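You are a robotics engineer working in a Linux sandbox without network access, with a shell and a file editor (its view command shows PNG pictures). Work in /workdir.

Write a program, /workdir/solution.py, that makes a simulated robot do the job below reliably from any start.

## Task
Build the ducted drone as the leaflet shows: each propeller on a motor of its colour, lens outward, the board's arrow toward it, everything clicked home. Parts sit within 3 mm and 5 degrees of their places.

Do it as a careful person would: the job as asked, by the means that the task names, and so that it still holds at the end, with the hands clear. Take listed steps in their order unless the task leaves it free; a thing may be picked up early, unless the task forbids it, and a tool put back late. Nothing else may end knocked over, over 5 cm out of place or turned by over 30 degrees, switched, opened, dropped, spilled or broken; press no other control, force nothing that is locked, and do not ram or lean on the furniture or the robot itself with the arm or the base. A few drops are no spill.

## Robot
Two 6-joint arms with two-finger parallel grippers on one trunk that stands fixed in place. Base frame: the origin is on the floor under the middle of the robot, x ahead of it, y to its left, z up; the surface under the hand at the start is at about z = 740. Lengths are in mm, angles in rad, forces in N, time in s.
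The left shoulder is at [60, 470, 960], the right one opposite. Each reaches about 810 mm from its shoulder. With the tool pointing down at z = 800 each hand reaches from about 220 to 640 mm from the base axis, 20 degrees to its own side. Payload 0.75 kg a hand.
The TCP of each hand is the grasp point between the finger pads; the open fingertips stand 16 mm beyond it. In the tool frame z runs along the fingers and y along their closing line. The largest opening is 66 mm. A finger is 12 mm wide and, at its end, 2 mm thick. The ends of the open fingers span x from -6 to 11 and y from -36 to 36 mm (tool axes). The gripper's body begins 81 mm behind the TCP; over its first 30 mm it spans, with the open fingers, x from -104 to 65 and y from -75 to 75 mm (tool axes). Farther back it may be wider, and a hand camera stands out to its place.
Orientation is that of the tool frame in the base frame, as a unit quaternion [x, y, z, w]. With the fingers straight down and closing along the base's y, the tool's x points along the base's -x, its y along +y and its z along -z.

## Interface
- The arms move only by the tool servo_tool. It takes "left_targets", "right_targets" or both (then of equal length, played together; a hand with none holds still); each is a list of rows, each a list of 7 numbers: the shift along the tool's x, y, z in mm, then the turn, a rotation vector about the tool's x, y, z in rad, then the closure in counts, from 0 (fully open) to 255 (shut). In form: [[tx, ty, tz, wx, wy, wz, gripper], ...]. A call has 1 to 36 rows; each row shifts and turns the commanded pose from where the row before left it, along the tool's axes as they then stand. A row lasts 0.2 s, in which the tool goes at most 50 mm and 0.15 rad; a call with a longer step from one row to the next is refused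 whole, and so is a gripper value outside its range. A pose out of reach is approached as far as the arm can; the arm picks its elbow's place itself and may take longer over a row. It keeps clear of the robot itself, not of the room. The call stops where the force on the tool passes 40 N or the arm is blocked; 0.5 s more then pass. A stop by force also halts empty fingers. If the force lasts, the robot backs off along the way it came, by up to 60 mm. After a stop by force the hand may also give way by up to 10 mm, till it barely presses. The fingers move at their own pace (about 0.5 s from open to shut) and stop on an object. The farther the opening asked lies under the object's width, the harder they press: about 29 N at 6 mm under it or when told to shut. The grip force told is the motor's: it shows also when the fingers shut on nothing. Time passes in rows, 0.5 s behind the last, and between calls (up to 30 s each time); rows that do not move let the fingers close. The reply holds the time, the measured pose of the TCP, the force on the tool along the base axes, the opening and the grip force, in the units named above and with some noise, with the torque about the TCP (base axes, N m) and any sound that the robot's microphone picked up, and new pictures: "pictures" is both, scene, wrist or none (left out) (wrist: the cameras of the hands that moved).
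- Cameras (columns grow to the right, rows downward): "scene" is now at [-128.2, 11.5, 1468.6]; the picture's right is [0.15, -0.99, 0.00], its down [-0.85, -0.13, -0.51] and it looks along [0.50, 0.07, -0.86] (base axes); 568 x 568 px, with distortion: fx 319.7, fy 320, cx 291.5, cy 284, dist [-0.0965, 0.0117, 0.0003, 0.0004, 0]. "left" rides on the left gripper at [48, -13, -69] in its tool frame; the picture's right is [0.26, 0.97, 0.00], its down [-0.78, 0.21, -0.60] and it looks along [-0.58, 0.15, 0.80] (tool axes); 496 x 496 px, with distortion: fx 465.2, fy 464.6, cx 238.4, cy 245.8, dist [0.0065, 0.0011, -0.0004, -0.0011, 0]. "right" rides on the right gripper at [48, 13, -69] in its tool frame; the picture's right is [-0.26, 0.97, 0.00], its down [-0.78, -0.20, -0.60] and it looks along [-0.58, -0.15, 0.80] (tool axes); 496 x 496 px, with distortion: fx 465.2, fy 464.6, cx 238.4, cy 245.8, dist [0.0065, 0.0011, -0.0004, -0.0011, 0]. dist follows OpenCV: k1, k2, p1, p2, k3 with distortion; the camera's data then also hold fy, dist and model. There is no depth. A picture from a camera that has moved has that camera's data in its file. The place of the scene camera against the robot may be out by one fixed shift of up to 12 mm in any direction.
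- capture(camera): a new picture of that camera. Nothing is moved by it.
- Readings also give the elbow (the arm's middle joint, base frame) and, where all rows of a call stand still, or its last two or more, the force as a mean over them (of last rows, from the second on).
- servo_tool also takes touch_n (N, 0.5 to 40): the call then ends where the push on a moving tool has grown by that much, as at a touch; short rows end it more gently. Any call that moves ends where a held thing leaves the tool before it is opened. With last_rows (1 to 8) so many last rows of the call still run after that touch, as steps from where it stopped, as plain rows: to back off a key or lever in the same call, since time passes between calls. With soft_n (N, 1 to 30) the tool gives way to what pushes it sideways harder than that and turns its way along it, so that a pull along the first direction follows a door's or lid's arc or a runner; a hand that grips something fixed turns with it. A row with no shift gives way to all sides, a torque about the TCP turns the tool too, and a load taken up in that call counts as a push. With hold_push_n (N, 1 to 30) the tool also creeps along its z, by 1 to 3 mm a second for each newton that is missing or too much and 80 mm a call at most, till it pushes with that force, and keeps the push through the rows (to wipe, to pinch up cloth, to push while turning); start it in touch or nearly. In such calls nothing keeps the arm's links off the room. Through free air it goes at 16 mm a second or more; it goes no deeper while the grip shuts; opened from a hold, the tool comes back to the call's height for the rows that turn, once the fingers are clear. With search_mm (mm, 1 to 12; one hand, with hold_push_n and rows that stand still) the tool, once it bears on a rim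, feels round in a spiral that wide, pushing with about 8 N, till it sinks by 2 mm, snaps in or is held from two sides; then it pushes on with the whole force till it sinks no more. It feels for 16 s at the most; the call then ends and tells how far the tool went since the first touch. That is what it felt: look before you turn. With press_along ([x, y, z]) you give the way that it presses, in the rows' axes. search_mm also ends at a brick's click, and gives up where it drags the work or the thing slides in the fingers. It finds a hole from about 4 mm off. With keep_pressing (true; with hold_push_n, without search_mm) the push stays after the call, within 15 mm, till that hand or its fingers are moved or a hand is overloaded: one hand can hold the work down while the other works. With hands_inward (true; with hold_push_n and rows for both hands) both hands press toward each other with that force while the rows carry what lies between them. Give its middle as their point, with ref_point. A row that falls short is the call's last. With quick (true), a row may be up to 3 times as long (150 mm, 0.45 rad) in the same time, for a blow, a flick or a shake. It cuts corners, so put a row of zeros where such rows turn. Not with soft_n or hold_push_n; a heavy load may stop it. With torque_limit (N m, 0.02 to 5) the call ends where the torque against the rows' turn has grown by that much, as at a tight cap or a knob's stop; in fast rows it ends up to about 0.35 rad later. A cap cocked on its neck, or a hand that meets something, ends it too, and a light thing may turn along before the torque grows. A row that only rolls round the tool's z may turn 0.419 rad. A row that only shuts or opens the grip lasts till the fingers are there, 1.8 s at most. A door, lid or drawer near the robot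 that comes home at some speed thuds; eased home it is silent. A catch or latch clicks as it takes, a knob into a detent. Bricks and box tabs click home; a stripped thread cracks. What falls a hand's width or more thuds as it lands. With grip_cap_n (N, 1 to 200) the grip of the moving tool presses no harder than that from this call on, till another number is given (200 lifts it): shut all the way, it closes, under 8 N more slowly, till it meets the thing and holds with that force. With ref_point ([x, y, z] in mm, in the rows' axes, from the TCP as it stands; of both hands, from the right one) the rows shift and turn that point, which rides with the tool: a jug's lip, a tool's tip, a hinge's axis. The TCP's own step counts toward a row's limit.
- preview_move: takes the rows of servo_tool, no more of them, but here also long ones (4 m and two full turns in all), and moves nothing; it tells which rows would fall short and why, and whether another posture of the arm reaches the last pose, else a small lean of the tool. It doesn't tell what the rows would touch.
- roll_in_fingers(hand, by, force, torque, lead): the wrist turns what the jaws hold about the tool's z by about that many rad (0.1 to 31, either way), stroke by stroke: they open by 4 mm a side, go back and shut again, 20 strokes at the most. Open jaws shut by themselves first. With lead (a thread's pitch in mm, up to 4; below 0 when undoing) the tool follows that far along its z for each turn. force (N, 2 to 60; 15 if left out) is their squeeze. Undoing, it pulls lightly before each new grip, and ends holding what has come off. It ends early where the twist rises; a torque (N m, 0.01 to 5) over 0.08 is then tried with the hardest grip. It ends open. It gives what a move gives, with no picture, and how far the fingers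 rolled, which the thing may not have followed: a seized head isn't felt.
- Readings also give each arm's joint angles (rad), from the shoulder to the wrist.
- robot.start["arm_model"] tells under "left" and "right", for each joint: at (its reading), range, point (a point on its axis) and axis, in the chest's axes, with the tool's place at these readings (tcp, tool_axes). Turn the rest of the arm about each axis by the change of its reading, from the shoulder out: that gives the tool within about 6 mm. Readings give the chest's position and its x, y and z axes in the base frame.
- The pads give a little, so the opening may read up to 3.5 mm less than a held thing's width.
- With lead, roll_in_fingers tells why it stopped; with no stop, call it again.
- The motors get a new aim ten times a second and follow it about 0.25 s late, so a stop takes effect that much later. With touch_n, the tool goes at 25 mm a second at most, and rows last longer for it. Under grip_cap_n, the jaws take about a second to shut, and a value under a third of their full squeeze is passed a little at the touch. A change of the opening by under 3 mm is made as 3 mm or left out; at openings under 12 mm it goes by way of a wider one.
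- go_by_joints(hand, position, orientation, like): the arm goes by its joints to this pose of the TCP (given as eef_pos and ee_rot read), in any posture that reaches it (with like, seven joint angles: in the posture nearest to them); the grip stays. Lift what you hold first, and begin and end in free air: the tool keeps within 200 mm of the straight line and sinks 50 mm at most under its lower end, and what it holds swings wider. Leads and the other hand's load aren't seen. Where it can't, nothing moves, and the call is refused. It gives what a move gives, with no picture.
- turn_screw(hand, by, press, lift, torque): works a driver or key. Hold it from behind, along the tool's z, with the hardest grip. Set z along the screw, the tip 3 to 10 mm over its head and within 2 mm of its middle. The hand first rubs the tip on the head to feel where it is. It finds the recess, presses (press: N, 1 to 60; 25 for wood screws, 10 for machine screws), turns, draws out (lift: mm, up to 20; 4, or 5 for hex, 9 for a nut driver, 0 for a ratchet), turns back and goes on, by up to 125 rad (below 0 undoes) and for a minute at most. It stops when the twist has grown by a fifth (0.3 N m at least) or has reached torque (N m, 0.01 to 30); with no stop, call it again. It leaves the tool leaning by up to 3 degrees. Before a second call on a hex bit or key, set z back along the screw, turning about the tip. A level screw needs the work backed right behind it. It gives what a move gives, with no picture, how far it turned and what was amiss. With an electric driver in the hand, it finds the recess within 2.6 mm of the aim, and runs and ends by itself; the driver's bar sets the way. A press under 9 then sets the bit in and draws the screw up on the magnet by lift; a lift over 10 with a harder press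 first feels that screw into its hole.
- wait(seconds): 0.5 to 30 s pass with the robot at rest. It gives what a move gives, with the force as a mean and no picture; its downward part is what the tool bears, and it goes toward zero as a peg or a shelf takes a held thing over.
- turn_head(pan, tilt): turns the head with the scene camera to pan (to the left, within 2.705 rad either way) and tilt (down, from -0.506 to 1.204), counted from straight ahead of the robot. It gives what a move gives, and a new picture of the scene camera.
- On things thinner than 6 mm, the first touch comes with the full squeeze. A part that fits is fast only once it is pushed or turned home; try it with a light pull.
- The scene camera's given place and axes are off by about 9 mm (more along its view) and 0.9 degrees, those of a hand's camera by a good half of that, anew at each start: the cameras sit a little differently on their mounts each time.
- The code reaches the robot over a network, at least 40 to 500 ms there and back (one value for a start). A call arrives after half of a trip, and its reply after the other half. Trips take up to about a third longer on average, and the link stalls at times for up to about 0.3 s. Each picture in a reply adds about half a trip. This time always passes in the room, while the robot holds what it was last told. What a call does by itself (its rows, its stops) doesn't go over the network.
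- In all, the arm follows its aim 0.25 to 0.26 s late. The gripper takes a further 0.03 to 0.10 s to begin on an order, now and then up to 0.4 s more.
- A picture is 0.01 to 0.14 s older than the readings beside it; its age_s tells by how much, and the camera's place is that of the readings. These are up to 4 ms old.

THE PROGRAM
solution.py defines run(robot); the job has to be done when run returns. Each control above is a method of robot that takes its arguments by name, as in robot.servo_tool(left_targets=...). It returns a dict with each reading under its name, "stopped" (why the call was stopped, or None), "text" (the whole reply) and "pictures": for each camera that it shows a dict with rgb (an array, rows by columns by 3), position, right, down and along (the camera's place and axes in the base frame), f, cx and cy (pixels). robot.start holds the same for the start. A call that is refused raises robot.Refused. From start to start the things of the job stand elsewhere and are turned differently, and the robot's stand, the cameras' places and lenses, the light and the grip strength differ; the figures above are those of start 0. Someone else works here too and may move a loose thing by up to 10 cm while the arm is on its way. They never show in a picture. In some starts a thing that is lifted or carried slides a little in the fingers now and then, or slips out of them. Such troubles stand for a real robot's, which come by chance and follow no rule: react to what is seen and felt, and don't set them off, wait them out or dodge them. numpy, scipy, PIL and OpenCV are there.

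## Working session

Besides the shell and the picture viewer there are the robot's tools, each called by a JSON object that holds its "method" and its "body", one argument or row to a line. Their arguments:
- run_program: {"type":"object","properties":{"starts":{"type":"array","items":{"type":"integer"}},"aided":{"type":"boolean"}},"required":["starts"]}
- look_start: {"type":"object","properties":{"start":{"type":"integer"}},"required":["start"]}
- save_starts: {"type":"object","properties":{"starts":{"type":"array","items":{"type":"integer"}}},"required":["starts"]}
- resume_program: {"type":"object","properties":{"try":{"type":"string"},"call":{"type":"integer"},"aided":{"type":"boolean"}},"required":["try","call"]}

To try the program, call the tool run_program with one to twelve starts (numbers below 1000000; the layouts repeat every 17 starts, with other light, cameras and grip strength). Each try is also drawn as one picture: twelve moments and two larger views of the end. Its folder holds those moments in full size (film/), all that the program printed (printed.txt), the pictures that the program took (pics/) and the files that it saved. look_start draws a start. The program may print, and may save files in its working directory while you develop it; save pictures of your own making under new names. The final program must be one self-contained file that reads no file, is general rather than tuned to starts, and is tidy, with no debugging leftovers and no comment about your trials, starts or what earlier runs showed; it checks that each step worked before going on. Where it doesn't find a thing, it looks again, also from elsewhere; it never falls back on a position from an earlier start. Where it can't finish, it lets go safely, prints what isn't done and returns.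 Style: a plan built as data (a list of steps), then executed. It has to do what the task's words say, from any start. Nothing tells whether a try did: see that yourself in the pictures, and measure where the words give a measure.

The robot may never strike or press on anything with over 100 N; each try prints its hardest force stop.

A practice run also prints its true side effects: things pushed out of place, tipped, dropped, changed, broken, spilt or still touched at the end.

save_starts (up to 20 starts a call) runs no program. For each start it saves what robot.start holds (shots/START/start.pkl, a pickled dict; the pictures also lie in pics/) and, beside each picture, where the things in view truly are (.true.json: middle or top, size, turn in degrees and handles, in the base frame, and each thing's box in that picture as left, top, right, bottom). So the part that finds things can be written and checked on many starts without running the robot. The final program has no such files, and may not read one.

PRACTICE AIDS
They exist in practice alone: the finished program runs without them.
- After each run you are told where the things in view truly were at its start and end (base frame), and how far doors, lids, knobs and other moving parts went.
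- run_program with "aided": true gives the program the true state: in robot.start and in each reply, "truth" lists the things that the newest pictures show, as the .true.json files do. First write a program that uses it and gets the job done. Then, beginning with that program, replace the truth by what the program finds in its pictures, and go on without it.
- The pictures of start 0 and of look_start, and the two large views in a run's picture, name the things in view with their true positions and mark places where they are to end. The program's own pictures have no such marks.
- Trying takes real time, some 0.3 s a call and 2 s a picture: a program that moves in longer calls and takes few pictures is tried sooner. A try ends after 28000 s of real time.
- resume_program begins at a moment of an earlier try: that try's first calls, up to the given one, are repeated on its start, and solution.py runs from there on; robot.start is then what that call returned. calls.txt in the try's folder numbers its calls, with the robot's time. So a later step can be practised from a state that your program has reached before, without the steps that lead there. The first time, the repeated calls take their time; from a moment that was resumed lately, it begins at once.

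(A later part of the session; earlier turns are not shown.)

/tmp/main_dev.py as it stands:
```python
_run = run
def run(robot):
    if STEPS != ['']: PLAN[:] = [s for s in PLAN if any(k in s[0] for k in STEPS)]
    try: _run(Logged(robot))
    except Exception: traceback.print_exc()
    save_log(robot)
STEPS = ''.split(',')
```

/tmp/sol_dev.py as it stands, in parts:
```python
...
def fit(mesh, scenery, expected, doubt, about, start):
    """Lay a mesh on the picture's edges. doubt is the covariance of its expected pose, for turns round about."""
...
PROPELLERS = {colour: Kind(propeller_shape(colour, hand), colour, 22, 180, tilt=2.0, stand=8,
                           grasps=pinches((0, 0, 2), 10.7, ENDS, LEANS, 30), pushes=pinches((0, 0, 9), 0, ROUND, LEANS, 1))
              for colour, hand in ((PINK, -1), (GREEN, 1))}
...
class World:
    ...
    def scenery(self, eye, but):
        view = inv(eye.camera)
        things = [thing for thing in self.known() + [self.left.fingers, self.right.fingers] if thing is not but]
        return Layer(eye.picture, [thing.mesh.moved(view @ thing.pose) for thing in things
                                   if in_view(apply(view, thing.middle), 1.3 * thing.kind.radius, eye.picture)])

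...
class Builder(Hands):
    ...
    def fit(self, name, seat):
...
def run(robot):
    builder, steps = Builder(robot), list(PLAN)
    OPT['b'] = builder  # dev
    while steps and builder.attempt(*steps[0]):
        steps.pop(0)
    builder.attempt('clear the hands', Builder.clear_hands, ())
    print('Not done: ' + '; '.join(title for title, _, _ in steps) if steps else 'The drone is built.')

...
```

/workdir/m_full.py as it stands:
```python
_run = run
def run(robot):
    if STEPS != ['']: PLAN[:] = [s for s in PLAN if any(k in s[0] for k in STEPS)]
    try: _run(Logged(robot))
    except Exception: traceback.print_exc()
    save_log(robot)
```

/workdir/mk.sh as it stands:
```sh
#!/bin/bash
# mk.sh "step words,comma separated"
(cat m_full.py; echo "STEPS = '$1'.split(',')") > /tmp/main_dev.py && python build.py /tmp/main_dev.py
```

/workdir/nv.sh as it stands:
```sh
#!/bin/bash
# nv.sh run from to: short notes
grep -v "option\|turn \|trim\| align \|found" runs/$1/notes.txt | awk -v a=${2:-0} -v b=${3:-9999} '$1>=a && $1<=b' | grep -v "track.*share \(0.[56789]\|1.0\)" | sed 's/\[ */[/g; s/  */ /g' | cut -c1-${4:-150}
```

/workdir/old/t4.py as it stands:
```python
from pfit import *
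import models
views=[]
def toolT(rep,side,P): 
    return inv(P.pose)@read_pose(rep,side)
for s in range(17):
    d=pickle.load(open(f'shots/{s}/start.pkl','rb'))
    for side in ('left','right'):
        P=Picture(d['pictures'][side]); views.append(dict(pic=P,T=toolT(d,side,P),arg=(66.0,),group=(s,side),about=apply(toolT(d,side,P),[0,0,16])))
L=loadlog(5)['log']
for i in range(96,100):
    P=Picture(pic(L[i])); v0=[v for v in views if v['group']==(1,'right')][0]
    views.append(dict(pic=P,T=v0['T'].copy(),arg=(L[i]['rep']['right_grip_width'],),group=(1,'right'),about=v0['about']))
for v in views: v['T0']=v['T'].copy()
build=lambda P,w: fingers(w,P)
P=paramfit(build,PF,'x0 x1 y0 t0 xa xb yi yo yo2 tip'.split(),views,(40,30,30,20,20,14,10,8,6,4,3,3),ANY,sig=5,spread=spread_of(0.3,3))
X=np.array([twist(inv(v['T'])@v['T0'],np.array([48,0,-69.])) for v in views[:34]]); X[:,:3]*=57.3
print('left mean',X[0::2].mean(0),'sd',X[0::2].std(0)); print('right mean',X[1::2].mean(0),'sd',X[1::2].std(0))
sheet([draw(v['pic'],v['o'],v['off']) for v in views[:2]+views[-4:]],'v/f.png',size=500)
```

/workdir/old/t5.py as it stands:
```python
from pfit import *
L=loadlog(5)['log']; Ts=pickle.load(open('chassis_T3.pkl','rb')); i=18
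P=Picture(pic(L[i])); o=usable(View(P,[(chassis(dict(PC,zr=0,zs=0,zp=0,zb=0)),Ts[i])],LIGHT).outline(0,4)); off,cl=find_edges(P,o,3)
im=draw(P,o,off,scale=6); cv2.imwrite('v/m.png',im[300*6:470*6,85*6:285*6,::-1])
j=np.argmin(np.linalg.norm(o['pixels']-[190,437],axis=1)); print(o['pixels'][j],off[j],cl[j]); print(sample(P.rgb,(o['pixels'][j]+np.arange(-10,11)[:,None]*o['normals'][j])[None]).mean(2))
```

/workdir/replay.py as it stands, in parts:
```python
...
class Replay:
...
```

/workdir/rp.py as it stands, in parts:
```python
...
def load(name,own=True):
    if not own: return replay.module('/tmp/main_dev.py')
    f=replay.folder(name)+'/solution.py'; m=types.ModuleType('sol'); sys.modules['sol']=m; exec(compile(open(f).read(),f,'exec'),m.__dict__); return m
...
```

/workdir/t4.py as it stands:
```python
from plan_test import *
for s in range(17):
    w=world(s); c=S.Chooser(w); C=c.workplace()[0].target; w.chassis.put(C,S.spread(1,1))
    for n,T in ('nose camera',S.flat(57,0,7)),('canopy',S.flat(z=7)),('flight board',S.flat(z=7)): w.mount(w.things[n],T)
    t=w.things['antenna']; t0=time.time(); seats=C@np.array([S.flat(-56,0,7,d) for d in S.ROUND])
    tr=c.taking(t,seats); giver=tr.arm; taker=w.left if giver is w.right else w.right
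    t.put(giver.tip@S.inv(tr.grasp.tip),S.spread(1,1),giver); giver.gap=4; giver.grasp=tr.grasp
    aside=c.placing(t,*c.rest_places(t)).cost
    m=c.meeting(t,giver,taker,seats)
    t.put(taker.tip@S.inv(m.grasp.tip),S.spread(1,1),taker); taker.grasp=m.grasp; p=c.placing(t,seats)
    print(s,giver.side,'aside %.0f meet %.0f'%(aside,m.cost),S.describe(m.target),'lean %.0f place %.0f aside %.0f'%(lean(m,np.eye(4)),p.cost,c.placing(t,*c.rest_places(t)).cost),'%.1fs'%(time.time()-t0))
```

```bash
cd /workdir; ./mk.sh ""; (python plan_test.py > /tmp/pt.txt 2>&1 &) ; python t4.py 2>&1 | tail -20; sleep 20; cat /tmp/pt.txt
```

```text
0 right aside 7 meet 5 (330.0 70.0 870.0) yaw 60.0 tilt 60.0 lean 0 place 0 aside 12 0.7s
1 left aside 14 meet 14 (330.0 -70.0 870.0) yaw -60.8 tilt 45.0 lean 32 place 0 aside 14 0.7s
2 right aside 5 meet 4 (330.0 -70.0 870.0) yaw 85.3 tilt 45.0 lean 0 place 0 aside 10 0.7s
3 right aside 11 meet 5 (330.0 70.0 870.0) yaw 60.0 tilt 60.0 lean 0 place 0 aside 1 0.6s
4 right aside 11 meet 4 (330.0 -70.0 870.0) yaw 100.8 tilt 45.0 lean 0 place 0 aside 17 0.6s
5 right aside 6 meet 10 (330.0 -70.0 870.0) yaw 113.7 tilt 30.0 lean 16 place 0 aside 16 0.7s
6 right aside 5 meet 13 (330.0 70.0 870.0) yaw 79.2 tilt 45.0 lean 16 place 0 aside 5 0.7s
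7 right aside 9 meet 7 (330.0 -70.0 870.0) yaw 120.8 tilt 45.0 lean 16 place 0 aside 9 0.6s
8 right aside 4 meet 4 (330.0 -70.0 870.0) yaw 100.8 tilt 45.0 lean 0 place 0 aside 10 0.7s
9 right aside 6 meet 4 (330.0 -70.0 870.0) yaw 72.2 tilt 45.0 lean 0 place 0 aside 4 0.6s
10 right aside 6 meet 4 (330.0 -70.0 870.0) yaw 60.7 tilt 45.0 lean 0 place 0 aside 15 0.7s
11 right aside 10 meet 6 (330.0 -70.0 870.0) yaw 106.3 tilt 30.0 lean 8 place 0 aside 8 0.6s
12 right aside 7 meet 7 (330.0 -70.0 870.0) yaw 139.2 tilt 45.0 lean 16 place 0 aside 18 0.6s
13 right aside 6 meet 4 (330.0 70.0 870.0) yaw 80.0 tilt 60.0 lean 0 place 0 aside 10 0.6s
14 right aside 7 meet 4 (330.0 -70.0 870.0) yaw 100.8 tilt 45.0 lean 0 place 0 aside 15 0.6s
15 right aside 7 meet 6 (330.0 -70.0 870.0) yaw 90.9 tilt 30.0 lean 8 place 0 aside 5 0.6s
16 right aside 10 meet 4 (330.0 -70.0 870.0) yaw 85.3 tilt 45.0 lean 0 place 0 aside 10 0.6s
0 (330.0 30.0 740.0) yaw 179.0 tilt 0.0 left cost 15 from 346 free 14 lean 0 [] 0.3s
     fli r3/0 | nos r2/0 | can r2/0 | ant r17/98 | pin r1/0 | gre r5/16 | gre r1/0 | pin r9/24 | duc l0/0 | duc l0/0 | duc l3/0 | duc l1/0 | bat r3/0 0.5s
1 (340.0 90.0 740.0) yaw -152.0 tilt 0.0 left cost 73 from 454 free 10 lean 0 [] 0.2s
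     fli r19/24 | nos r10/0 | can r8/24 | ant l9/82 | pin r1/0 | gre l6/16 | gre r9/16 | pin l44/40 | duc l1/0 | duc l0/0 | duc l0/0 | duc l0/0 | bat r7/16 0.4s
2 (360.0 40.0 740.0) yaw -126.0 tilt 0.0 right cost 16 from 123 free 17 lean 0 [] 0.3s
     fli r7/8 | nos r3/0 | can r4/8 | ant r2/90 | pin r1/0 | gre r1/0 | gre r9/24 | pin r17/24 | duc l2/0 | duc l0/0 | duc l1/0 | duc l1/0 | bat r2/8 0.4s
3 (390.0 0.0 740.0) yaw -84.0 tilt 0.0 left cost 20 from 809 free 17 lean 8 [] 0.2s
     fli r6/0 | nos[inf>can 18/8] r5/8 | can r3/8 | ant r5/98 | pin r4/8 | gre r2/0 | gre r8/24 | pin r4/0 | duc l7/24 | duc l1/0 | duc l1/0 | duc l0/0 | bat r5/8 1.0s
4 (370.0 0.0 740.0) yaw -94.0 tilt 0.0 right cost 11 from 406 free 20 lean 0 [] 0.2s
     fli r2/0 | nos r2/0 | can[inf>can 42/16] r1/0 | ant r2/90 | pin r2/0 | gre r2/0 | gre r9/24 | pin r5/8 | duc l7/24 | duc l1/0 | duc l0/0 | duc l0/0 | bat r2/0 0.8s
5 (360.0 0.0 740.0) yaw 87.0 tilt 0.0 right cost 17 from 545 free 17 lean 0 [] 0.3s
     fli r3/0 | nos r13/24 | can r1/0 | ant r3/90 | pin r3/0 | gre r7/16 | gre r2/0 | pin r2/0 | duc l0/0 | duc l1/0 | duc l3/0 | duc l17/16 | bat r2/0 1.7s
6 (350.0 0.0 740.0) yaw -88.0 tilt 0.0 left cost 9 from 186 free 24 lean 0 [] 0.3s
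     fli r2/0 | nos r3/0 | can r1/0 | ant r59/74 | pin r2/0 | gre r2/0 | gre r7/16 | pin r2/0 | duc l5/16 | duc l1/0 | duc l0/0 | duc l0/0 | bat r3/0 0.4s
7 (380.0 10.0 740.0) yaw 90.0 tilt 0.0 left cost 29 from 716 free 12 lean 0 [] 0.2s
     fli r7/0 | nos r13/16 | can r5/16 | ant r1/90 | pin r3/8 | gre r8/24 | gre r1/0 | pin r3/8 | duc l0/0 | duc l1/0 | duc l0/0 | duc l21/32 | bat[inf>bat 67/40] r3/0 1.7s
8 (340.0 -20.0 740.0) yaw -107.0 tilt 0.0 left cost 7 from 240 free 17 lean 8 [] 0.3s
     fli r1/0 | nos r21/16 | can r52/32 | ant r0/90 | pin r2/0 | gre r4/0 | gre r4/8 | pin r2/0 | duc l7/24 | duc l2/0 | duc l2/0 | duc l0/0 | bat r0/0 0.4s
9 (350.0 10.0 740.0) yaw -178.0 tilt 0.0 left cost 15 from 677 free 12 lean 0 [] 0.2s
     fli r2/0 | nos r3/0 | can r3/0 | ant r2/90 | pin r1/0 | gre r3/8 | gre r2/0 | pin r8/24 | duc l3/0 | duc l0/0 | duc l5/8 | duc l1/0 | bat r26/40 0.4s
10 (320.0 10.0 740.0) yaw 177.0 tilt 0.0 left cost 11 from 143 free 24 lean 0 [] 0.3s
     fli r2/0 | nos r2/0 | can r2/0 | ant r3/90 | pin r1/0 | gre r3/8 | gre r1/0 | pin r31/16 | duc l0/0 | duc l0/0 | duc l3/0 | duc l1/0 | bat r19/16 0.4s
11 (380.0 -10.0 740.0) yaw -172.0 tilt 0.0 left cost 21 from 864 free 17 lean 8 [] 0.2s
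     fli r2/0 | nos r3/0 | can r5/8 | ant r1/90 | pin r1/0 | gre r3/8 | gre r2/0 | pin r7/24 | duc l3/8 | duc l0/0 | duc l23/16 | duc l1/0 | bat r2/0 1.2s
12 (360.0 -10.0 740.0) yaw 90.0 tilt 0.0 right cost 18 from 319 free 17 lean 0 [] 0.2s
     fli r3/0 | nos r10/16 | can r2/0 | ant r1/90 | pin r1/0 | gre r6/16 | gre r2/0 | pin r2/0 | duc l1/0 | duc l1/0 | duc l3/0 | duc l20/32 | bat r22/32 1.3s
13 (350.0 20.0 740.0) yaw -89.0 tilt 0.0 left cost 12 from 655 free 14 lean 0 [] 0.2s
     fli r3/0 | nos r2/0 | can r2/0 | ant r36/90 | pin r2/0 | gre r2/0 | gre r10/24 | pin r4/8 | duc l2/0 | duc l1/0 | duc l0/0 | duc l0/0 | bat r34/40 0.4s
14 (340.0 10.0 740.0) yaw -174.0 tilt 0.0 right cost 13 from 188 free 22 lean 0 [] 0.2s
     fli r2/0 | nos r4/0 | can r2/0 | ant r1/90 | pin r1/0 | gre r3/8 | gre r1/0 | pin r9/24 | duc l2/0 | duc l0/0 | duc l3/8 | duc l1/0 | bat r10/32 0.4s
15 (370.0 0.0 740.0) yaw 73.0 tilt 0.0 left cost 18 from 350 free 20 lean 0 [] 0.3s
     fli r3/0 | nos r29/24 | can[inf>can 43/24] r0/0 | ant r3/90 | pin r3/8 | gre r6/16 | gre r2/0 | pin r2/0 | duc l0/0 | duc l1/0 | duc l2/0 | duc l14/16 | bat r1/0 1.6s
16 (320.0 70.0 740.0) yaw -173.0 tilt 0.0 left cost 41 from 481 free 10 lean 0 [] 0.2s
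     fli r12/8 | nos[inf>nos 34/16] r2/0 | can r7/16 | ant r0/90 | pin r1/0 | gre l7/16 | gre r3/8 | pin r21/32 | duc l2/0 | duc l0/0 | duc l0/0 | duc l1/0 | bat r22/32 0.5s
```

{"method": "run_program", "body": {
  "starts": [1,16,8,13,2,4,5,6]
}}

```text
start 1: the program ran to its end; ended at 521 s after 209 calls; force stops 0; side effects: none; picture: runs/014_start1/film.png
truly, at the start (base frame, mm): ducted drone chassis middle [432.0, 104.0, 753.0], turned -92.0 degrees; flight board middle [416.0, -102.0, 756.0], turned -98.0 degrees; duct middle [335.0, 424.0, 757.0], turned -92.0 degrees; small green propeller middle [300.0, -95.0, 758.0], turned -98.0 degrees; duct middle [446.0, 413.0, 757.0], turned 167.0 degrees; small pink propeller middle [347.0, -102.0, 758.0], turned -98.0 degrees; duct middle [335.0, 286.0, 757.0], turned 173.0 degrees; small pink propeller middle [285.0, -198.0, 758.0], turned -98.0 degrees; duct middle [448.0, 301.0, 757.0], turned -92.0 degrees; small green propeller middle [333.0, -205.0, 758.0], turned -98.0 degrees; nose camera middle [410.0, -188.0, 758.0], turned 128.0 degrees; tail antenna middle [388.0, -32.0, 748.0], turned 101.0 degrees; canopy middle [481.0, -162.0, 758.0], turned -6.0 degrees; clip-in battery middle [499.0, -244.0, 757.0], turned 88.0 degrees; small parts tray middle [403.0, -163.0, 749.0], turned -98.0 degrees; duct tray middle [392.0, 363.0, 745.0], turned -92.0 degrees
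truly, at the end (base frame, mm): ducted drone chassis middle [325.0, 89.0, 753.0], turned -61.0 degrees; duct middle [335.0, 424.0, 757.0], turned -92.0 degrees; small green propeller middle [398.0, 55.0, 764.0], turned -44.0 degrees; duct middle [446.0, 413.0, 757.0], turned 167.0 degrees; small pink propeller middle [315.0, 10.0, 764.0], turned -123.0 degrees; duct middle [335.0, 286.0, 757.0], turned 173.0 degrees; small pink propeller middle [490.0, -363.0, 744.0], turned -120.0 degrees; duct middle [448.0, 301.0, 757.0], turned -92.0 degrees; small green propeller middle [253.0, 122.0, 764.0], turned 120.0 degrees; nose camera middle [272.0, 59.0, 760.0], turned -61.0 degrees; tail antenna middle [374.0, 116.0, 775.0], turned 143.0 degrees; canopy middle [325.0, 89.0, 760.0], turned -61.0 degrees; clip-in battery middle [497.0, -243.0, 757.0], turned 88.0 degrees; duct tray middle [392.0, 363.0, 745.0], turned -92.0 degrees; small parts tray middle [400.0, -162.0, 749.0], turned -97.0 degrees
176 Setback on the way to fit pink propeller 2: the pink propeller 2 is not where it was
181 Setback on the way to fit pink propeller 2: the pink propeller 2 is not where it was
186 Setback on the way to fit pink propeller 2: the pink propeller 2 is not where it was
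198 Setback on the way to fit pink propeller 2: the pink propeller 2 is not where it was
203 Setback on the way to fit pink propeller 2: the pink propeller 2 is not where it was
Not done: fit pink propeller 2; fit duct 1; fit duct 2; fit duct 3; fit duct 4; fit the battery

start 16: the program ran to its end; ended at 844 s after 329 calls; force stops 0; side effects: none; picture: runs/014_start16/film.png
truly, at the start (base frame, mm): ducted drone chassis middle [455.0, 94.0, 753.0], turned -98.0 degrees; flight board middle [404.0, -100.0, 756.0], turned -90.0 degrees; duct middle [317.0, 435.0, 757.0], turned 81.0 degrees; small green propeller middle [288.0, -110.0, 758.0], turned -90.0 degrees; duct middle [450.0, 419.0, 757.0], turned -88.0 degrees; small pink propeller middle [336.0, -110.0, 758.0], turned -90.0 degrees; duct middle [336.0, 297.0, 757.0], turned -88.0 degrees; small pink propeller middle [288.0, -214.0, 758.0], turned -90.0 degrees; duct middle [454.0, 301.0, 757.0], turned -88.0 degrees; small green propeller middle [336.0, -214.0, 758.0], turned -90.0 degrees; nose camera middle [241.0, -288.0, 753.0], turned 7.0 degrees; tail antenna middle [455.0, -158.0, 753.0], turned -47.0 degrees; canopy middle [484.0, -114.0, 758.0], turned -90.0 degrees; clip-in battery middle [609.0, -136.0, 752.0], turned -8.0 degrees; duct tray middle [393.0, 358.0, 745.0], turned -88.0 degrees; small parts tray middle [400.0, -162.0, 749.0], turned -90.0 degrees
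truly, at the end (base frame, mm): ducted drone chassis middle [310.0, 70.0, 753.0], turned -82.0 degrees; duct middle [366.0, 13.0, 759.0], turned 65.0 degrees; small green propeller middle [366.0, 13.0, 764.0], turned -126.0 degrees; duct middle [273.0, 0.0, 759.0], turned -156.0 degrees; small pink propeller middle [273.0, 0.0, 764.0], turned -127.0 degrees; duct middle [347.0, 140.0, 759.0], turned -146.0 degrees; small pink propeller middle [347.0, 140.0, 764.0], turned -127.0 degrees; duct middle [254.0, 126.0, 759.0], turned -132.0 degrees; small green propeller middle [254.0, 126.0, 764.0], turned 130.0 degrees; nose camera middle [250.0, 61.0, 760.0], turned -82.0 degrees; tail antenna middle [366.0, 78.0, 775.0], turned -35.0 degrees; canopy middle [310.0, 70.0, 760.0], turned -82.0 degrees; clip-in battery middle [310.0, 70.0, 778.0], turned 99.0 degrees; duct tray middle [393.0, 358.0, 745.0], turned -88.0 degrees; small parts tray middle [401.0, -162.0, 749.0], turned -90.0 degrees
The drone is built.

start 8: the program ran to its end; ended at 968 s after 360 calls; force stops 0; side effects: none; picture: runs/014_start8/film.png
truly, at the start (base frame, mm): ducted drone chassis middle [516.0, 8.0, 753.0], turned -17.0 degrees; flight board middle [454.0, -200.0, 756.0], turned -90.0 degrees; duct middle [361.0, 354.0, 757.0], turned 97.0 degrees; small green propeller middle [338.0, -210.0, 758.0], turned -90.0 degrees; duct middle [497.0, 366.0, 757.0], turned -86.0 degrees; small pink propeller middle [386.0, -210.0, 758.0], turned -90.0 degrees; duct middle [388.0, 240.0, 757.0], turned -86.0 degrees; small pink propeller middle [338.0, -314.0, 758.0], turned -90.0 degrees; duct middle [506.0, 249.0, 757.0], turned -86.0 degrees; small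 green propeller middle [386.0, -314.0, 758.0], turned -90.0 degrees; nose camera middle [295.0, -353.0, 754.0], turned 99.0 degrees; tail antenna middle [363.0, -388.0, 748.0], turned -94.0 degrees; canopy middle [666.0, -198.0, 753.0], turned 151.0 degrees; clip-in battery middle [522.0, -317.0, 757.0], turned -68.0 degrees; small parts tray middle [450.0, -262.0, 749.0], turned -90.0 degrees; duct tray middle [443.0, 303.0, 745.0], turned -86.0 degrees
truly, at the end (base frame, mm): ducted drone chassis middle [333.0, -20.0, 753.0], turned -19.0 degrees; duct middle [409.0, 4.0, 759.0], turned 94.0 degrees; small green propeller middle [409.0, 4.0, 764.0], turned -138.0 degrees; duct middle [379.0, -85.0, 759.0], turned -42.0 degrees; small pink propeller middle [288.0, 45.0, 764.0], turned -126.0 degrees; duct middle [288.0, 45.0, 759.0], turned -60.0 degrees; small pink propeller middle [379.0, -85.0, 764.0], turned -140.0 degrees; duct middle [257.0, -44.0, 759.0], turned -79.0 degrees; small green propeller middle [257.0, -44.0, 764.0], turned -123.0 degrees; nose camera middle [314.0, -78.0, 760.0], turned -19.0 degrees; tail antenna middle [351.0, 33.0, 775.0], turned -57.0 degrees; canopy middle [333.0, -20.0, 760.0], turned 161.0 degrees; clip-in battery middle [333.0, -20.0, 778.0], turned -19.0 degrees; duct tray middle [443.0, 303.0, 745.0], turned -86.0 degrees; small parts tray middle [450.0, -262.0, 749.0], turned -90.0 degrees
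18 Setback on the way to slide the chassis within easy reach: the chassis is not where it was
The drone is built.

start 13: the program ran to its end; ended at 878 s after 370 calls; force stops 0; side effects: none; picture: runs/014_start13/film.png
truly, at the start (base frame, mm): ducted drone chassis middle [532.0, 47.0, 753.0], turned 16.0 degrees; flight board middle [454.0, -150.0, 756.0], turned -90.0 degrees; duct middle [378.0, 394.0, 757.0], turned -87.0 degrees; small green propeller middle [338.0, -160.0, 758.0], turned -90.0 degrees; duct middle [496.0, 400.0, 757.0], turned -87.0 degrees; small pink propeller middle [386.0, -160.0, 758.0], turned -90.0 degrees; duct middle [384.0, 276.0, 757.0], turned -87.0 degrees; small pink propeller middle [338.0, -264.0, 758.0], turned -90.0 degrees; duct middle [502.0, 282.0, 757.0], turned -87.0 degrees; small green propeller middle [386.0, -264.0, 758.0], turned -90.0 degrees; nose camera middle [468.0, -219.0, 758.0], turned -110.0 degrees; tail antenna middle [293.0, -111.0, 748.0], turned 175.0 degrees; canopy middle [534.0, -164.0, 758.0], turned -90.0 degrees; clip-in battery middle [713.0, -215.0, 752.0], turned 16.0 degrees; small parts tray middle [450.0, -212.0, 749.0], turned -90.0 degrees; duct tray middle [440.0, 338.0, 745.0], turned -87.0 degrees
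truly, at the end (base frame, mm): ducted drone chassis middle [345.0, 20.0, 753.0], turned 4.0 degrees; duct middle [406.0, 72.0, 759.0], turned -159.0 degrees; small green propeller middle [406.0, 72.0, 764.0], turned -117.0 degrees; duct middle [413.0, -22.0, 759.0], turned -64.0 degrees; small pink propeller middle [413.0, -22.0, 764.0], turned 168.0 degrees; duct middle [278.0, 62.0, 759.0], turned -74.0 degrees; small pink propeller middle [278.0, 62.0, 764.0], turned -117.0 degrees; duct middle [285.0, -32.0, 759.0], turned -75.0 degrees; small green propeller middle [285.0, -32.0, 764.0], turned -116.0 degrees; nose camera middle [350.0, -41.0, 760.0], turned 5.0 degrees; tail antenna middle [341.0, 76.0, 775.0], turned -131.0 degrees; canopy middle [346.0, 20.0, 760.0], turned 4.0 degrees; clip-in battery middle [346.0, 20.0, 778.0], turned 4.0 degrees; duct tray middle [440.0, 338.0, 745.0], turned -87.0 degrees; small parts tray middle [450.0, -212.0, 749.0], turned -90.0 degrees
42 Setback on the way to fit the nose camera: the nose camera is not where it was
The drone is built.

start 2: the program ran to its end; ended at 940 s after 333 calls; force stops 0; side effects: none; picture: runs/014_start2/film.png
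truly, at the start (base frame, mm): ducted drone chassis middle [426.0, 55.0, 753.0], turned -81.0 degrees; flight board middle [403.0, -160.0, 756.0], turned -93.0 degrees; duct middle [338.0, 419.0, 757.0], turned -95.0 degrees; small green propeller middle [287.0, -164.0, 758.0], turned -93.0 degrees; duct middle [455.0, 408.0, 757.0], turned -95.0 degrees; small pink propeller middle [335.0, -166.0, 758.0], turned -93.0 degrees; duct middle [311.0, 300.0, 757.0], turned -118.0 degrees; small pink propeller middle [282.0, -268.0, 758.0], turned -93.0 degrees; duct middle [445.0, 291.0, 757.0], turned -95.0 degrees; small green propeller middle [330.0, -270.0, 758.0], turned -93.0 degrees; nose camera middle [454.0, -275.0, 758.0], turned -175.0 degrees; tail antenna middle [348.0, -90.0, 748.0], turned -87.0 degrees; canopy middle [498.0, -164.0, 758.0], turned -135.0 degrees; clip-in battery middle [571.0, -285.0, 752.0], turned -55.0 degrees; small parts tray middle [396.0, -221.0, 749.0], turned -93.0 degrees; duct tray middle [392.0, 355.0, 745.0], turned -95.0 degrees
truly, at the end (base frame, mm): ducted drone chassis middle [331.0, 27.0, 753.0], turned -83.0 degrees; duct middle [386.0, -31.0, 759.0], turned 6.0 degrees; small green propeller middle [386.0, -31.0, 764.0], turned -127.0 degrees; duct middle [293.0, -43.0, 759.0], turned -166.0 degrees; small pink propeller middle [293.0, -43.0, 764.0], turned -114.0 degrees; duct middle [369.0, 96.0, 759.0], turned -119.0 degrees; small pink propeller middle [369.0, 96.0, 764.0], turned 36.0 degrees; duct middle [276.0, 84.0, 759.0], turned -133.0 degrees; small green propeller middle [276.0, 84.0, 764.0], turned -111.0 degrees; nose camera middle [271.0, 18.0, 760.0], turned -83.0 degrees; tail antenna middle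 [386.0, 34.0, 775.0], turned 151.0 degrees; canopy middle [331.0, 26.0, 760.0], turned -82.0 degrees; clip-in battery middle [331.0, 26.0, 778.0], turned -83.0 degrees; duct tray middle [392.0, 355.0, 745.0], turned -95.0 degrees; small parts tray middle [398.0, -221.0, 749.0], turned -93.0 degrees
27 Setback on the way to fit the flight board: the chassis is not where it was
The drone is built.

start 4: the program ran to its end; ended at 888 s after 373 calls; force stops 0; side effects: none; picture: runs/014_start4/film.png
truly, at the start (base frame, mm): ducted drone chassis middle [519.0, -21.0, 753.0], turned 26.0 degrees; flight board middle [441.0, -230.0, 756.0], turned -91.0 degrees; duct middle [361.0, 316.0, 757.0], turned 38.0 degrees; small green propeller middle [325.0, -238.0, 758.0], turned -91.0 degrees; duct middle [495.0, 318.0, 757.0], turned -89.0 degrees; small pink propeller middle [373.0, -239.0, 758.0], turned -91.0 degrees; duct middle [379.0, 197.0, 757.0], turned -89.0 degrees; small pink propeller middle [324.0, -342.0, 758.0], turned -91.0 degrees; duct middle [497.0, 200.0, 757.0], turned -89.0 degrees; small green propeller middle [372.0, -343.0, 758.0], turned -91.0 degrees; nose camera middle [478.0, -295.0, 758.0], turned -31.0 degrees; tail antenna middle [382.0, -411.0, 752.0], turned -72.0 degrees; canopy middle [641.0, -245.0, 753.0], turned -173.0 degrees; clip-in battery middle [529.0, -275.0, 757.0], turned -1.0 degrees; small parts tray middle [437.0, -291.0, 749.0], turned -91.0 degrees; duct tray middle [437.0, 257.0, 745.0], turned -89.0 degrees
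truly, at the end (base frame, mm): ducted drone chassis middle [365.0, 0.0, 753.0], turned -8.0 degrees; duct middle [436.0, 38.0, 759.0], turned 48.0 degrees; small green propeller middle [436.0, 38.0, 764.0], turned -127.0 degrees; duct middle [422.0, -55.0, 759.0], turned -57.0 degrees; small pink propeller middle [422.0, -55.0, 764.0], turned -129.0 degrees; duct middle [309.0, 56.0, 759.0], turned -52.0 degrees; small pink propeller middle [309.0, 56.0, 764.0], turned 66.0 degrees; duct middle [296.0, -37.0, 759.0], turned -63.0 degrees; small green propeller middle [296.0, -37.0, 764.0], turned -127.0 degrees; nose camera middle [357.0, -60.0, 760.0], turned -8.0 degrees; tail antenna middle [374.0, 56.0, 775.0], turned 171.0 degrees; canopy middle [366.0, 0.0, 760.0], turned -8.0 degrees; clip-in battery middle [366.0, 0.0, 778.0], turned -8.0 degrees; small parts tray middle [438.0, -291.0, 749.0], turned -91.0 degrees; duct tray middle [437.0, 257.0, 745.0], turned -89.0 degrees
222 Setback on the way to fit duct 1: the left arm cannot reach
231 Setback on the way to fit duct 1: the hand cannot take the duct 1 to its seat as it holds it
The drone is built.

start 5: the program ran to its end; ended at 886 s after 353 calls; force stops 0; side effects: none; picture: runs/014_start5/film.png
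truly, at the start (base frame, mm): ducted drone chassis middle [510.0, -33.0, 753.0], turned -153.0 degrees; flight board middle [458.0, -287.0, 756.0], turned -91.0 degrees; duct middle [394.0, 311.0, 757.0], turned -95.0 degrees; small green propeller middle [342.0, -295.0, 758.0], turned -91.0 degrees; duct middle [512.0, 301.0, 757.0], turned -95.0 degrees; small pink propeller middle [390.0, -296.0, 758.0], turned -91.0 degrees; duct middle [385.0, 193.0, 757.0], turned -95.0 degrees; small pink propeller middle [341.0, -399.0, 758.0], turned -91.0 degrees; duct middle [503.0, 184.0, 757.0], turned -95.0 degrees; small green propeller middle [389.0, -400.0, 758.0], turned -91.0 degrees; nose camera middle [476.0, -346.0, 758.0], turned -79.0 degrees; tail antenna middle [278.0, -259.0, 748.0], turned -174.0 degrees; canopy middle [538.0, -303.0, 758.0], turned -91.0 degrees; clip-in battery middle [562.0, -366.0, 757.0], turned 139.0 degrees; small parts tray middle [453.0, -349.0, 749.0], turned -91.0 degrees; duct tray middle [449.0, 247.0, 745.0], turned -95.0 degrees
truly, at the end (base frame, mm): ducted drone chassis middle [356.0, 5.0, 753.0], turned 180.0 degrees; duct middle [291.0, -42.0, 759.0], turned -50.0 degrees; small green propeller middle [291.0, -42.0, 764.0], turned -121.0 degrees; duct middle [292.0, 52.0, 759.0], turned -126.0 degrees; small pink propeller middle [419.0, -42.0, 764.0], turned -137.0 degrees; duct middle [419.0, -42.0, 759.0], turned -97.0 degrees; small pink propeller middle [292.0, 52.0, 764.0], turned -166.0 degrees; duct middle [420.0, 52.0, 759.0], turned -125.0 degrees; small green propeller middle [420.0, 52.0, 764.0], turned -119.0 degrees; nose camera middle [356.0, 66.0, 760.0], turned 179.0 degrees; tail antenna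 middle [355.0, -51.0, 775.0], turned -91.0 degrees; canopy middle [356.0, 5.0, 760.0], turned 0.0 degrees; clip-in battery middle [356.0, 5.0, 778.0], turned 180.0 degrees; small parts tray middle [452.0, -349.0, 749.0], turned -91.0 degrees; duct tray middle [449.0, 247.0, 745.0], turned -95.0 degrees
263 Setback on the way to fit duct 2: the duct 2 did not click
The drone is built.

start 6: the program ran to its end; ended at 1013 s after 388 calls; force stops 0; side effects: none; picture: runs/014_start6/film.png
truly, at the start (base frame, mm): ducted drone chassis middle [479.0, 36.0, 753.0], turned 2.0 degrees; flight board middle [437.0, -189.0, 756.0], turned -88.0 degrees; duct middle [383.0, 373.0, 757.0], turned -86.0 degrees; small green propeller middle [322.0, -202.0, 758.0], turned -88.0 degrees; duct middle [501.0, 381.0, 757.0], turned -86.0 degrees; small pink propeller middle [370.0, -201.0, 758.0], turned -88.0 degrees; duct middle [391.0, 256.0, 757.0], turned -86.0 degrees; small pink propeller middle [325.0, -306.0, 758.0], turned -88.0 degrees; duct middle [509.0, 263.0, 757.0], turned -86.0 degrees; small green propeller middle [373.0, -305.0, 758.0], turned -88.0 degrees; nose camera middle [457.0, -274.0, 758.0], turned 180.0 degrees; tail antenna middle [289.0, -329.0, 753.0], turned -179.0 degrees; canopy middle [518.0, -201.0, 758.0], turned -88.0 degrees; clip-in battery middle [548.0, -273.0, 757.0], turned 35.0 degrees; small parts tray middle [435.0, -251.0, 749.0], turned -88.0 degrees
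truly, at the end (base frame, mm): ducted drone chassis middle [342.0, 3.0, 753.0], turned 2.0 degrees; duct middle [405.0, 52.0, 759.0], turned -131.0 degrees; small green propeller middle [405.0, 52.0, 764.0], turned -117.0 degrees; duct middle [409.0, -42.0, 759.0], turned -2.0 degrees; small pink propeller middle [409.0, -42.0, 764.0], turned -136.0 degrees; duct middle [277.0, 47.0, 759.0], turned -84.0 degrees; small pink propeller middle [277.0, 47.0, 764.0], turned -150.0 degrees; duct middle [281.0, -47.0, 759.0], turned -55.0 degrees; small green propeller middle [281.0, -47.0, 764.0], turned -116.0 degrees; nose camera middle [345.0, -58.0, 760.0], turned 2.0 degrees; tail antenna middle [341.0, 59.0, 775.0], turned 122.0 degrees; canopy middle [343.0, 3.0, 760.0], turned 2.0 degrees; clip-in battery middle [343.0, 3.0, 778.0], turned -178.0 degrees; duct tray middle [446.0, 318.0, 745.0], turned -86.0 degrees; small parts tray middle [434.0, -251.0, 749.0], turned -88.0 degrees
  r = _umath_linalg.det(a, signature=signature)
196 Setback on the way to fit duct 1: SVD did not converge
206 Setback on the way to fit duct 1: the chassis is not where it was
248 Setback on the way to fit duct 1: the duct 1 is not in its seat
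The drone is built.
```

```bash
cd /workdir; awk '$1>=160 && $1<=182' runs/014_start1/notes.txt | grep -v "option\|trim" | sed 's/\[ */[/g; s/  */ /g' | cut -c1-170; cat pv.py rp.py t5.py
```

```text
160 pressed 11 [398.1 60.42 760.16] [3.7 -4.9 9.8] 8.70
161 TEXT heard: snap
161 pressed 17 [397.57 60.87 759.29] [4.2 -6.5 15.1] 8.70
164 track left chassis share 0.94 hits 228 odd 11.2 blur 4/1 [-0.21 -0.09 -0.11 1.34 -1.17 -0.93] (328.5 92.2 739.6) yaw -151.4 tilt 0.3
164 track left green propeller 2 share 0.85 hits 88 odd 0.5 blur 12/3 [0.11 0.17 0.59 -0.81 1.04 0.5 ] (400.8 57.6 759.7) yaw 133.9 tilt 0.6
164 checked [-0.51 0.14 0. 0.3 -0.26 -0.11]
164 STEP fit pink propeller 2 time 415
164 taking pink propeller 2 50.02 right
166 track right right fingers share 0.97 hits 197 odd 0.2 blur 0/0 [0.12 0.12 -0.11 0. -0.01 -0.03] (286.9 -198.5 820.7) yaw -96.2 tilt 146.7
166 track right pink propeller 2 share 1.00 hits 34 odd 5.9 blur 7/1 [0.86 -0.38 0.25 2.8 -1.37 -1.18] (283.2 -198.2 753.6) yaw 82.6 tilt 0.7
167 track right pink propeller 2 share 0.82 hits 92 odd 3.2 blur 6/1 [0.14 0.6 -0.8 0.86 -0.55 0.78] (285.5 -196.4 753.9) yaw 83.4 tilt 1.4
169 track right pink propeller 2 share 0.71 hits 121 odd 1.5 blur 7/3 [-0.09 0.15 -0.52 0.51 -0.71 0.02] (285.7 -197.1 753.6) yaw 83.2 tilt 1.8
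169 track right pink propeller 2 share 0.73 hits 121 odd 0.6 blur 23/31 [-0.65 0.01 -1.33 0.45 -0.9 0.31] (285.9 -196.9 753.3) yaw 83.3 tilt 2.8
172 track right pink propeller 2 share 0.71 hits 122 odd 1.1 blur 0/0 [-0.16 0. -0.52 0.19 -0.15 -0.08] (286.2 -197.1 754.0) yaw 83.2 tilt 2.2
172 track right pink propeller 2 share 0.71 hits 121 odd 0.5 blur 23/35 [-0.46 -0.28 -1.44 0.19 -0.21 0.46] (286.4 -196.6 753.7) yaw 83.2 tilt 3.2
172 track right pink propeller 2 share 0.68 hits 113 odd 0.3 blur 82/121 [-0.4 -0.34 -1.55 0.22 -0.2 1.19] (286.6 -196.0 753.5) yaw 83.2 tilt 3.3
172 align [0.36 -0.67 -0.42 -0.61 -0.94 0.07]
173 grip pink propeller 2 gap 8.70 off [-0.97 0.55 -0.52 -0.47 0.23 0.72]
175 track right pink propeller 2 share 0.54 hits 67 odd 0.6 blur 9/15 [0.63 -0.02 -1.56 0.03 0.25 0.1 ] (288.0 -196.0 798.4) yaw 83.8 tilt 3.3
175 track right pink propeller 2 share 0.58 hits 74 odd 0.5 blur 14/21 [-0.66 0.87 -1.42 -0.1 0.04 0.48] (288.1 -195.7 798.0) yaw 84.4 tilt 3.6
175 track right pink propeller 2 share 0.55 hits 64 odd 1.2 blur 41/77 [-0.7 -0.77 -3.79 -0.45 -0.5 2.64] (289.1 -194.1 796.7) yaw 83.8 tilt 5.9
176 track right pink propeller 2 share 0.46 hits 52 odd 0.3 blur 0/0 [0.13 0.22 -0.13 -0.01 -0.03 0.02] (340.6 166.9 791.1) yaw 58.2 tilt 0.8
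176 track right pink propeller 2 share 0.50 hits 58 odd 0.4 blur 10/11 [-0.17 0.45 -0.14 -0.09 -0.17 0.66] (341.0 167.3 790.7) yaw 58.4 tilt 0.6
176 track right pink propeller 2 share 0.53 hits 58 odd 0.5 blur 40/77 [-1.12 0.24 -1.28 -0.34 -0.61 2.33] (342.2 168.2 789.6) yaw 58.5 tilt 2.0
176 SETBACK the pink propeller 2 is not where it was 
181 track right pink propeller 2 share 0.50 hits 55 odd 0.8 blur 0/0 [0.14 0.35 -0.22 -0.05 -0.04 0.12] (342.5 166.5 787.6) yaw 58.5 tilt 1.3
181 track right pink propeller 2 share 0.53 hits 65 odd 0.7 blur 10/11 [-0.18 0.71 -0.02 -0.12 -0.18 0.85] (342.9 167.0 787.2) yaw 58.7 tilt 0.8
181 track right pink propeller 2 share 0.54 hits 59 odd 0.4 blur 40/77 [-1.01 0.58 -0.92 -0.33 -0.57 2.26] (343.9 167.8 786.2) yaw 58.8 tilt 1.5
181 SETBACK the pink propeller 2 is not where it was 
"""pv.py run call[,call..] [cols size]: sheet of the pictures that these calls returned."""
import sys,replay,numpy as np
R=replay.Replay(sys.argv[1]); ims=[];lab=[]
for c in sys.argv[2].split(','):
    i=int(c)-1
    for k,p in R.reply(i)['pictures'].items():
        ims.append((255*(p['rgb']/255)**0.7).astype(np.uint8)); lab.append('%s %s'%(c,k))
replay.sheet(ims,int(sys.argv[3]) if len(sys.argv)>3 else 3,int(sys.argv[4]) if len(sys.argv)>4 else 420,lab)
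"""Replays a run with the code that it ran (or the current one) and keeps the beliefs at chosen calls."""
import replay,sys,types,numpy as np,cv2
def load(name,own=True):
    if not own: return replay.module('/tmp/main_dev.py')
    f=replay.folder(name)+'/solution.py'; m=types.ModuleType('sol'); sys.modules['sol']=m; exec(compile(open(f).read(),f,'exec'),m.__dict__); return m
def upto(name,call,own=True,draw=False,hook=None):
    S=load(name,own); S.OPT['draw']=draw; R=replay.Replay(name,call)
    if hook:
        reply=R.reply
        def wrapped(i): hook(S,i); return reply(i)
        R.reply=wrapped
    try: S.run(R)
    except replay.Done: pass
    return S,S.OPT['b']
def overlay(S,eye,meshes,centre=None,half=80,size=600,marks=(),cam=None,pic=None):
    p=pic or eye.picture; view=S.inv(eye.camera if cam is None else cam)
    c=p.size/2 if centre is None else p.project(S.apply(view,centre)); half=int(half); x0,y0=np.clip((c-half).astype(int),0,p.size-2*half); k=size/(2*half)
    img=cv2.resize(np.clip(255*(p.rgb[y0:y0+2*half,x0:x0+2*half]/255)**0.65,0,255).astype(np.uint8),(size,size),interpolation=cv2.INTER_CUBIC)
    P=lambda q: tuple(np.round(((q-(x0,y0)+0.5)*k-0.5)*16).astype(int))
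    for m in meshes:
        m=m.moved(view); front=(m.heights<0)[m.sides]
        sharp=(m.normals[m.sides[:,0]]*m.normals[m.sides[:,1]]).sum(1)<0.6
        for a,b in m.points[m.edges[(front[:,0]!=front[:,1])|(front.all(1)&sharp)]]:
            if min(a[2],b[2])>10: cv2.line(img,P(p.project(a)),P(p.project(b)),(0,255,255),1,cv2.LINE_AA,4)
    for q in marks: cv2.circle(img,P(p.project(S.apply(view,q))),32,(255,0,0),-1,cv2.LINE_AA,4)
    return img
import rp,replay,sys
name,key=sys.argv[1],sys.argv[2]; calls=list(map(int,sys.argv[3].split(',')))
S,b=rp.upto(name,max(calls),draw=True,own=len(sys.argv)<5)
seen={}
for e in S.DRAW:
    if key in e[1] and e[0] in calls and e[2]!='  option': seen.setdefault(e[0],e)
replay.sheet(replay.drawn(list(seen.values())),3,420)
```

```bash
cd /workdir; python t5.py 014_start1 "pink propeller 2" 167,172,175,176,181 && echo ok
```

```text
176 Setback on the way to fit pink propeller 2: the pink propeller 2 is not where it was
181 Setback on the way to fit pink propeller 2: the pink propeller 2 is not where it was
ok
```

View /workdir/v/m.png

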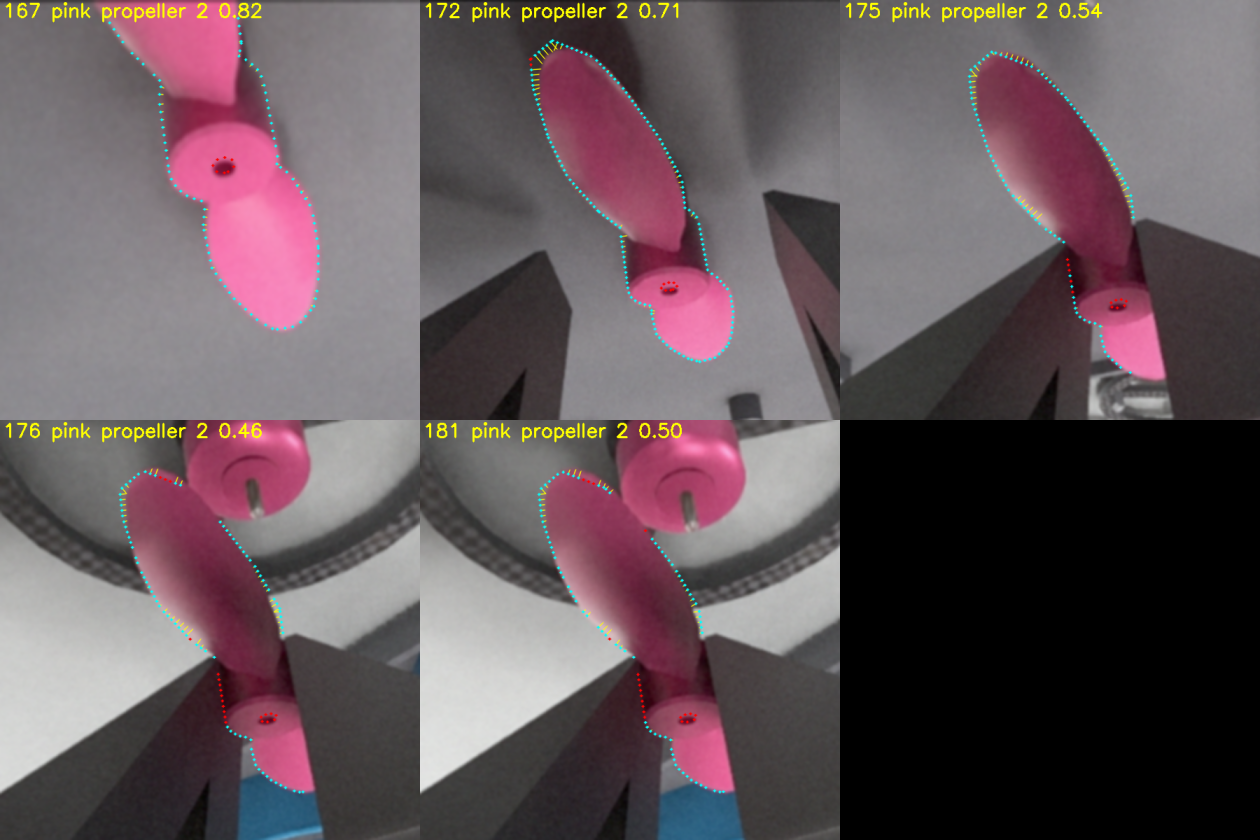

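```bash
cd /workdir; cat > blade.py <<'E'
import rp,replay,sys,pickle,numpy as np
name,call=sys.argv[1],int(sys.argv[2])
S=rp.load(name); R=replay.Replay(name,call); fit=S.fit; got={}
def spy(mesh,scenery,expected,doubt,about,start):
    r=fit(mesh,scenery,expected,doubt,about,start)
    for c,k in S.PROPELLERS.items():
        if mesh is k.mesh and about[2]<130 and r.share>0.45 and r.hits>50 and len(S.CALLS) not in got: got[len(S.CALLS)]=(c,scenery.__dict__.copy(),r.pose,about)
    return r
S.fit=spy
try: S.run(R)
except replay.Done: pass
for k,v in got.items(): v[1]['picture']=v[1]['picture'].__dict__
pickle.dump(got,open(f'/tmp/blade_{name}.pkl','wb')); print(len(got))
E
python blade.py 014_start1 182 | tail -1 & python blade.py 014_start2 200 | tail -1; wait; ./nv.sh 014_start8 10 30; echo; ./nv.sh 014_start2 20 36; echo; ./nv.sh 014_start13 36 52
```

```text
35
39
 13 track right parts tray share 0.35 hits 47 odd 2.6 blur 5/1 [0.15 -0.37 0.71 -0.77 -1.04 0.15] (455.4 -261.9 739.3) yaw -0.0 tilt 0.1
 16 STEP slide the chassis within easy reach time 85
 16 workplace (340.0 -20.0 740.0) yaw -106.5 tilt 0.0 left cost 7 from 256 free 17
 18 track left chassis share 0.42 hits 352 odd 5.2 blur 56/63 [0.81 -2.51 8.04 0.93 -9.71 3.66] (517.1 14.9 730.7) yaw -114.0 tilt 3.9
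 18 track left chassis share 0.41 hits 340 odd 4.6 blur 57/77 [0.88 -2.56 8.02 0.96 -9.71 3.46] (517.0 15.0 730.8) yaw -114.0 tilt 3.8
 18 track left chassis share 0.42 hits 348 odd 3.8 blur 69/121 [1.04 -2.6 8. 1.04 -9.65 3.05] (516.8 15.3 731.2) yaw -114.1 tilt 3.8
 18 SETBACK the chassis is not where it was 
 24 workplace (340.0 -20.0 740.0) yaw -106.7 tilt 0.0 left cost 7 from 253 free 17
 30 grip chassis gap 17.20 off [0.28 -0.24 -0.33 -0.12 -0.76 -0.96]

 24 grip flight board gap 27.50 off [0.28 -0.24 -0.41 -0.11 -0.89 0.2 ]
 27 track right chassis share 0.31 hits 170 odd 2.5 blur 10/5 [0.04 -0.09 -0.24 -0.67 1.06 -1.8 ] (331.4 30.4 742.1) yaw 8.4 tilt 0.2
 27 track right chassis share 0.17 hits 87 odd 9.3 blur 18/21 [0.72 1.89 -4.05 -5.65 1.99 3.13] (336.9 33.3 738.6) yaw 12.7 tilt 1.1
 27 track right chassis share 0.18 hits 87 odd 4.4 blur 59/121 [1. 2.16 -3.86 -5.81 2.95 4.46] (337.1 34.7 738.1) yaw 12.7 tilt 1.1
 27 SETBACK the chassis is not where it was 
 33 workplace (330.0 30.0 740.0) yaw -171.9 tilt 0.0 left cost 14 from 14 free 12
 34 went to 39.00 [0.37 -0.18 -0.36 0.2 0.61 37.32] [1.5 1.7 2.1]
 35 went to 19.00 [-0.25 0.44 0.39 -1.08 -1.27 15.26] [2.2 3.6 1.8]
 36 went to 8.00 [0.06 0.13 0.43 0.42 0.26 10.5 ] [-0.9 -1.4 3.8]

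 36 went to 0.00 [0.09 0.3 0.05 -0.01 0.31 0.62] [-2.9 -3.2 5.7]
 37 pressed 7 [350.36 18.46 747.86] [4.3 5.7 15.1] 27.80
 40 checked [-0.35 -0.35 0.06 -0.03 0.32 1.05]
 40 STEP fit the nose camera time 118
 40 taking nose camera 1.94 right
 42 track right nose camera share 0.00 hits 0 odd 0.0 blur 4/1 [-0. 0. -0. -0. 0. 0.] (477.0 -223.4 744.8) yaw 160.4 tilt 0.2
 42 track right nose camera share 0.00 hits 0 odd 0.0 blur 17/3 [-0. 0. -0. -0. 0. 0.] (477.0 -223.4 744.8) yaw 160.4 tilt 0.2
 42 track right nose camera share 0.19 hits 21 odd 32.8 blur 65/25 [-1.33 -7.56 10.77 14.59 53.99 37.93] (539.8 -248.9 747.0) yaw 147.3 tilt 1.5
 42 SETBACK the nose camera is not where it was 
 46 taking nose camera 3.50 right
 52 grip nose camera gap 20.80 off [0.47 -0.01 -0.51 1.31 -0.44 2.01]
```

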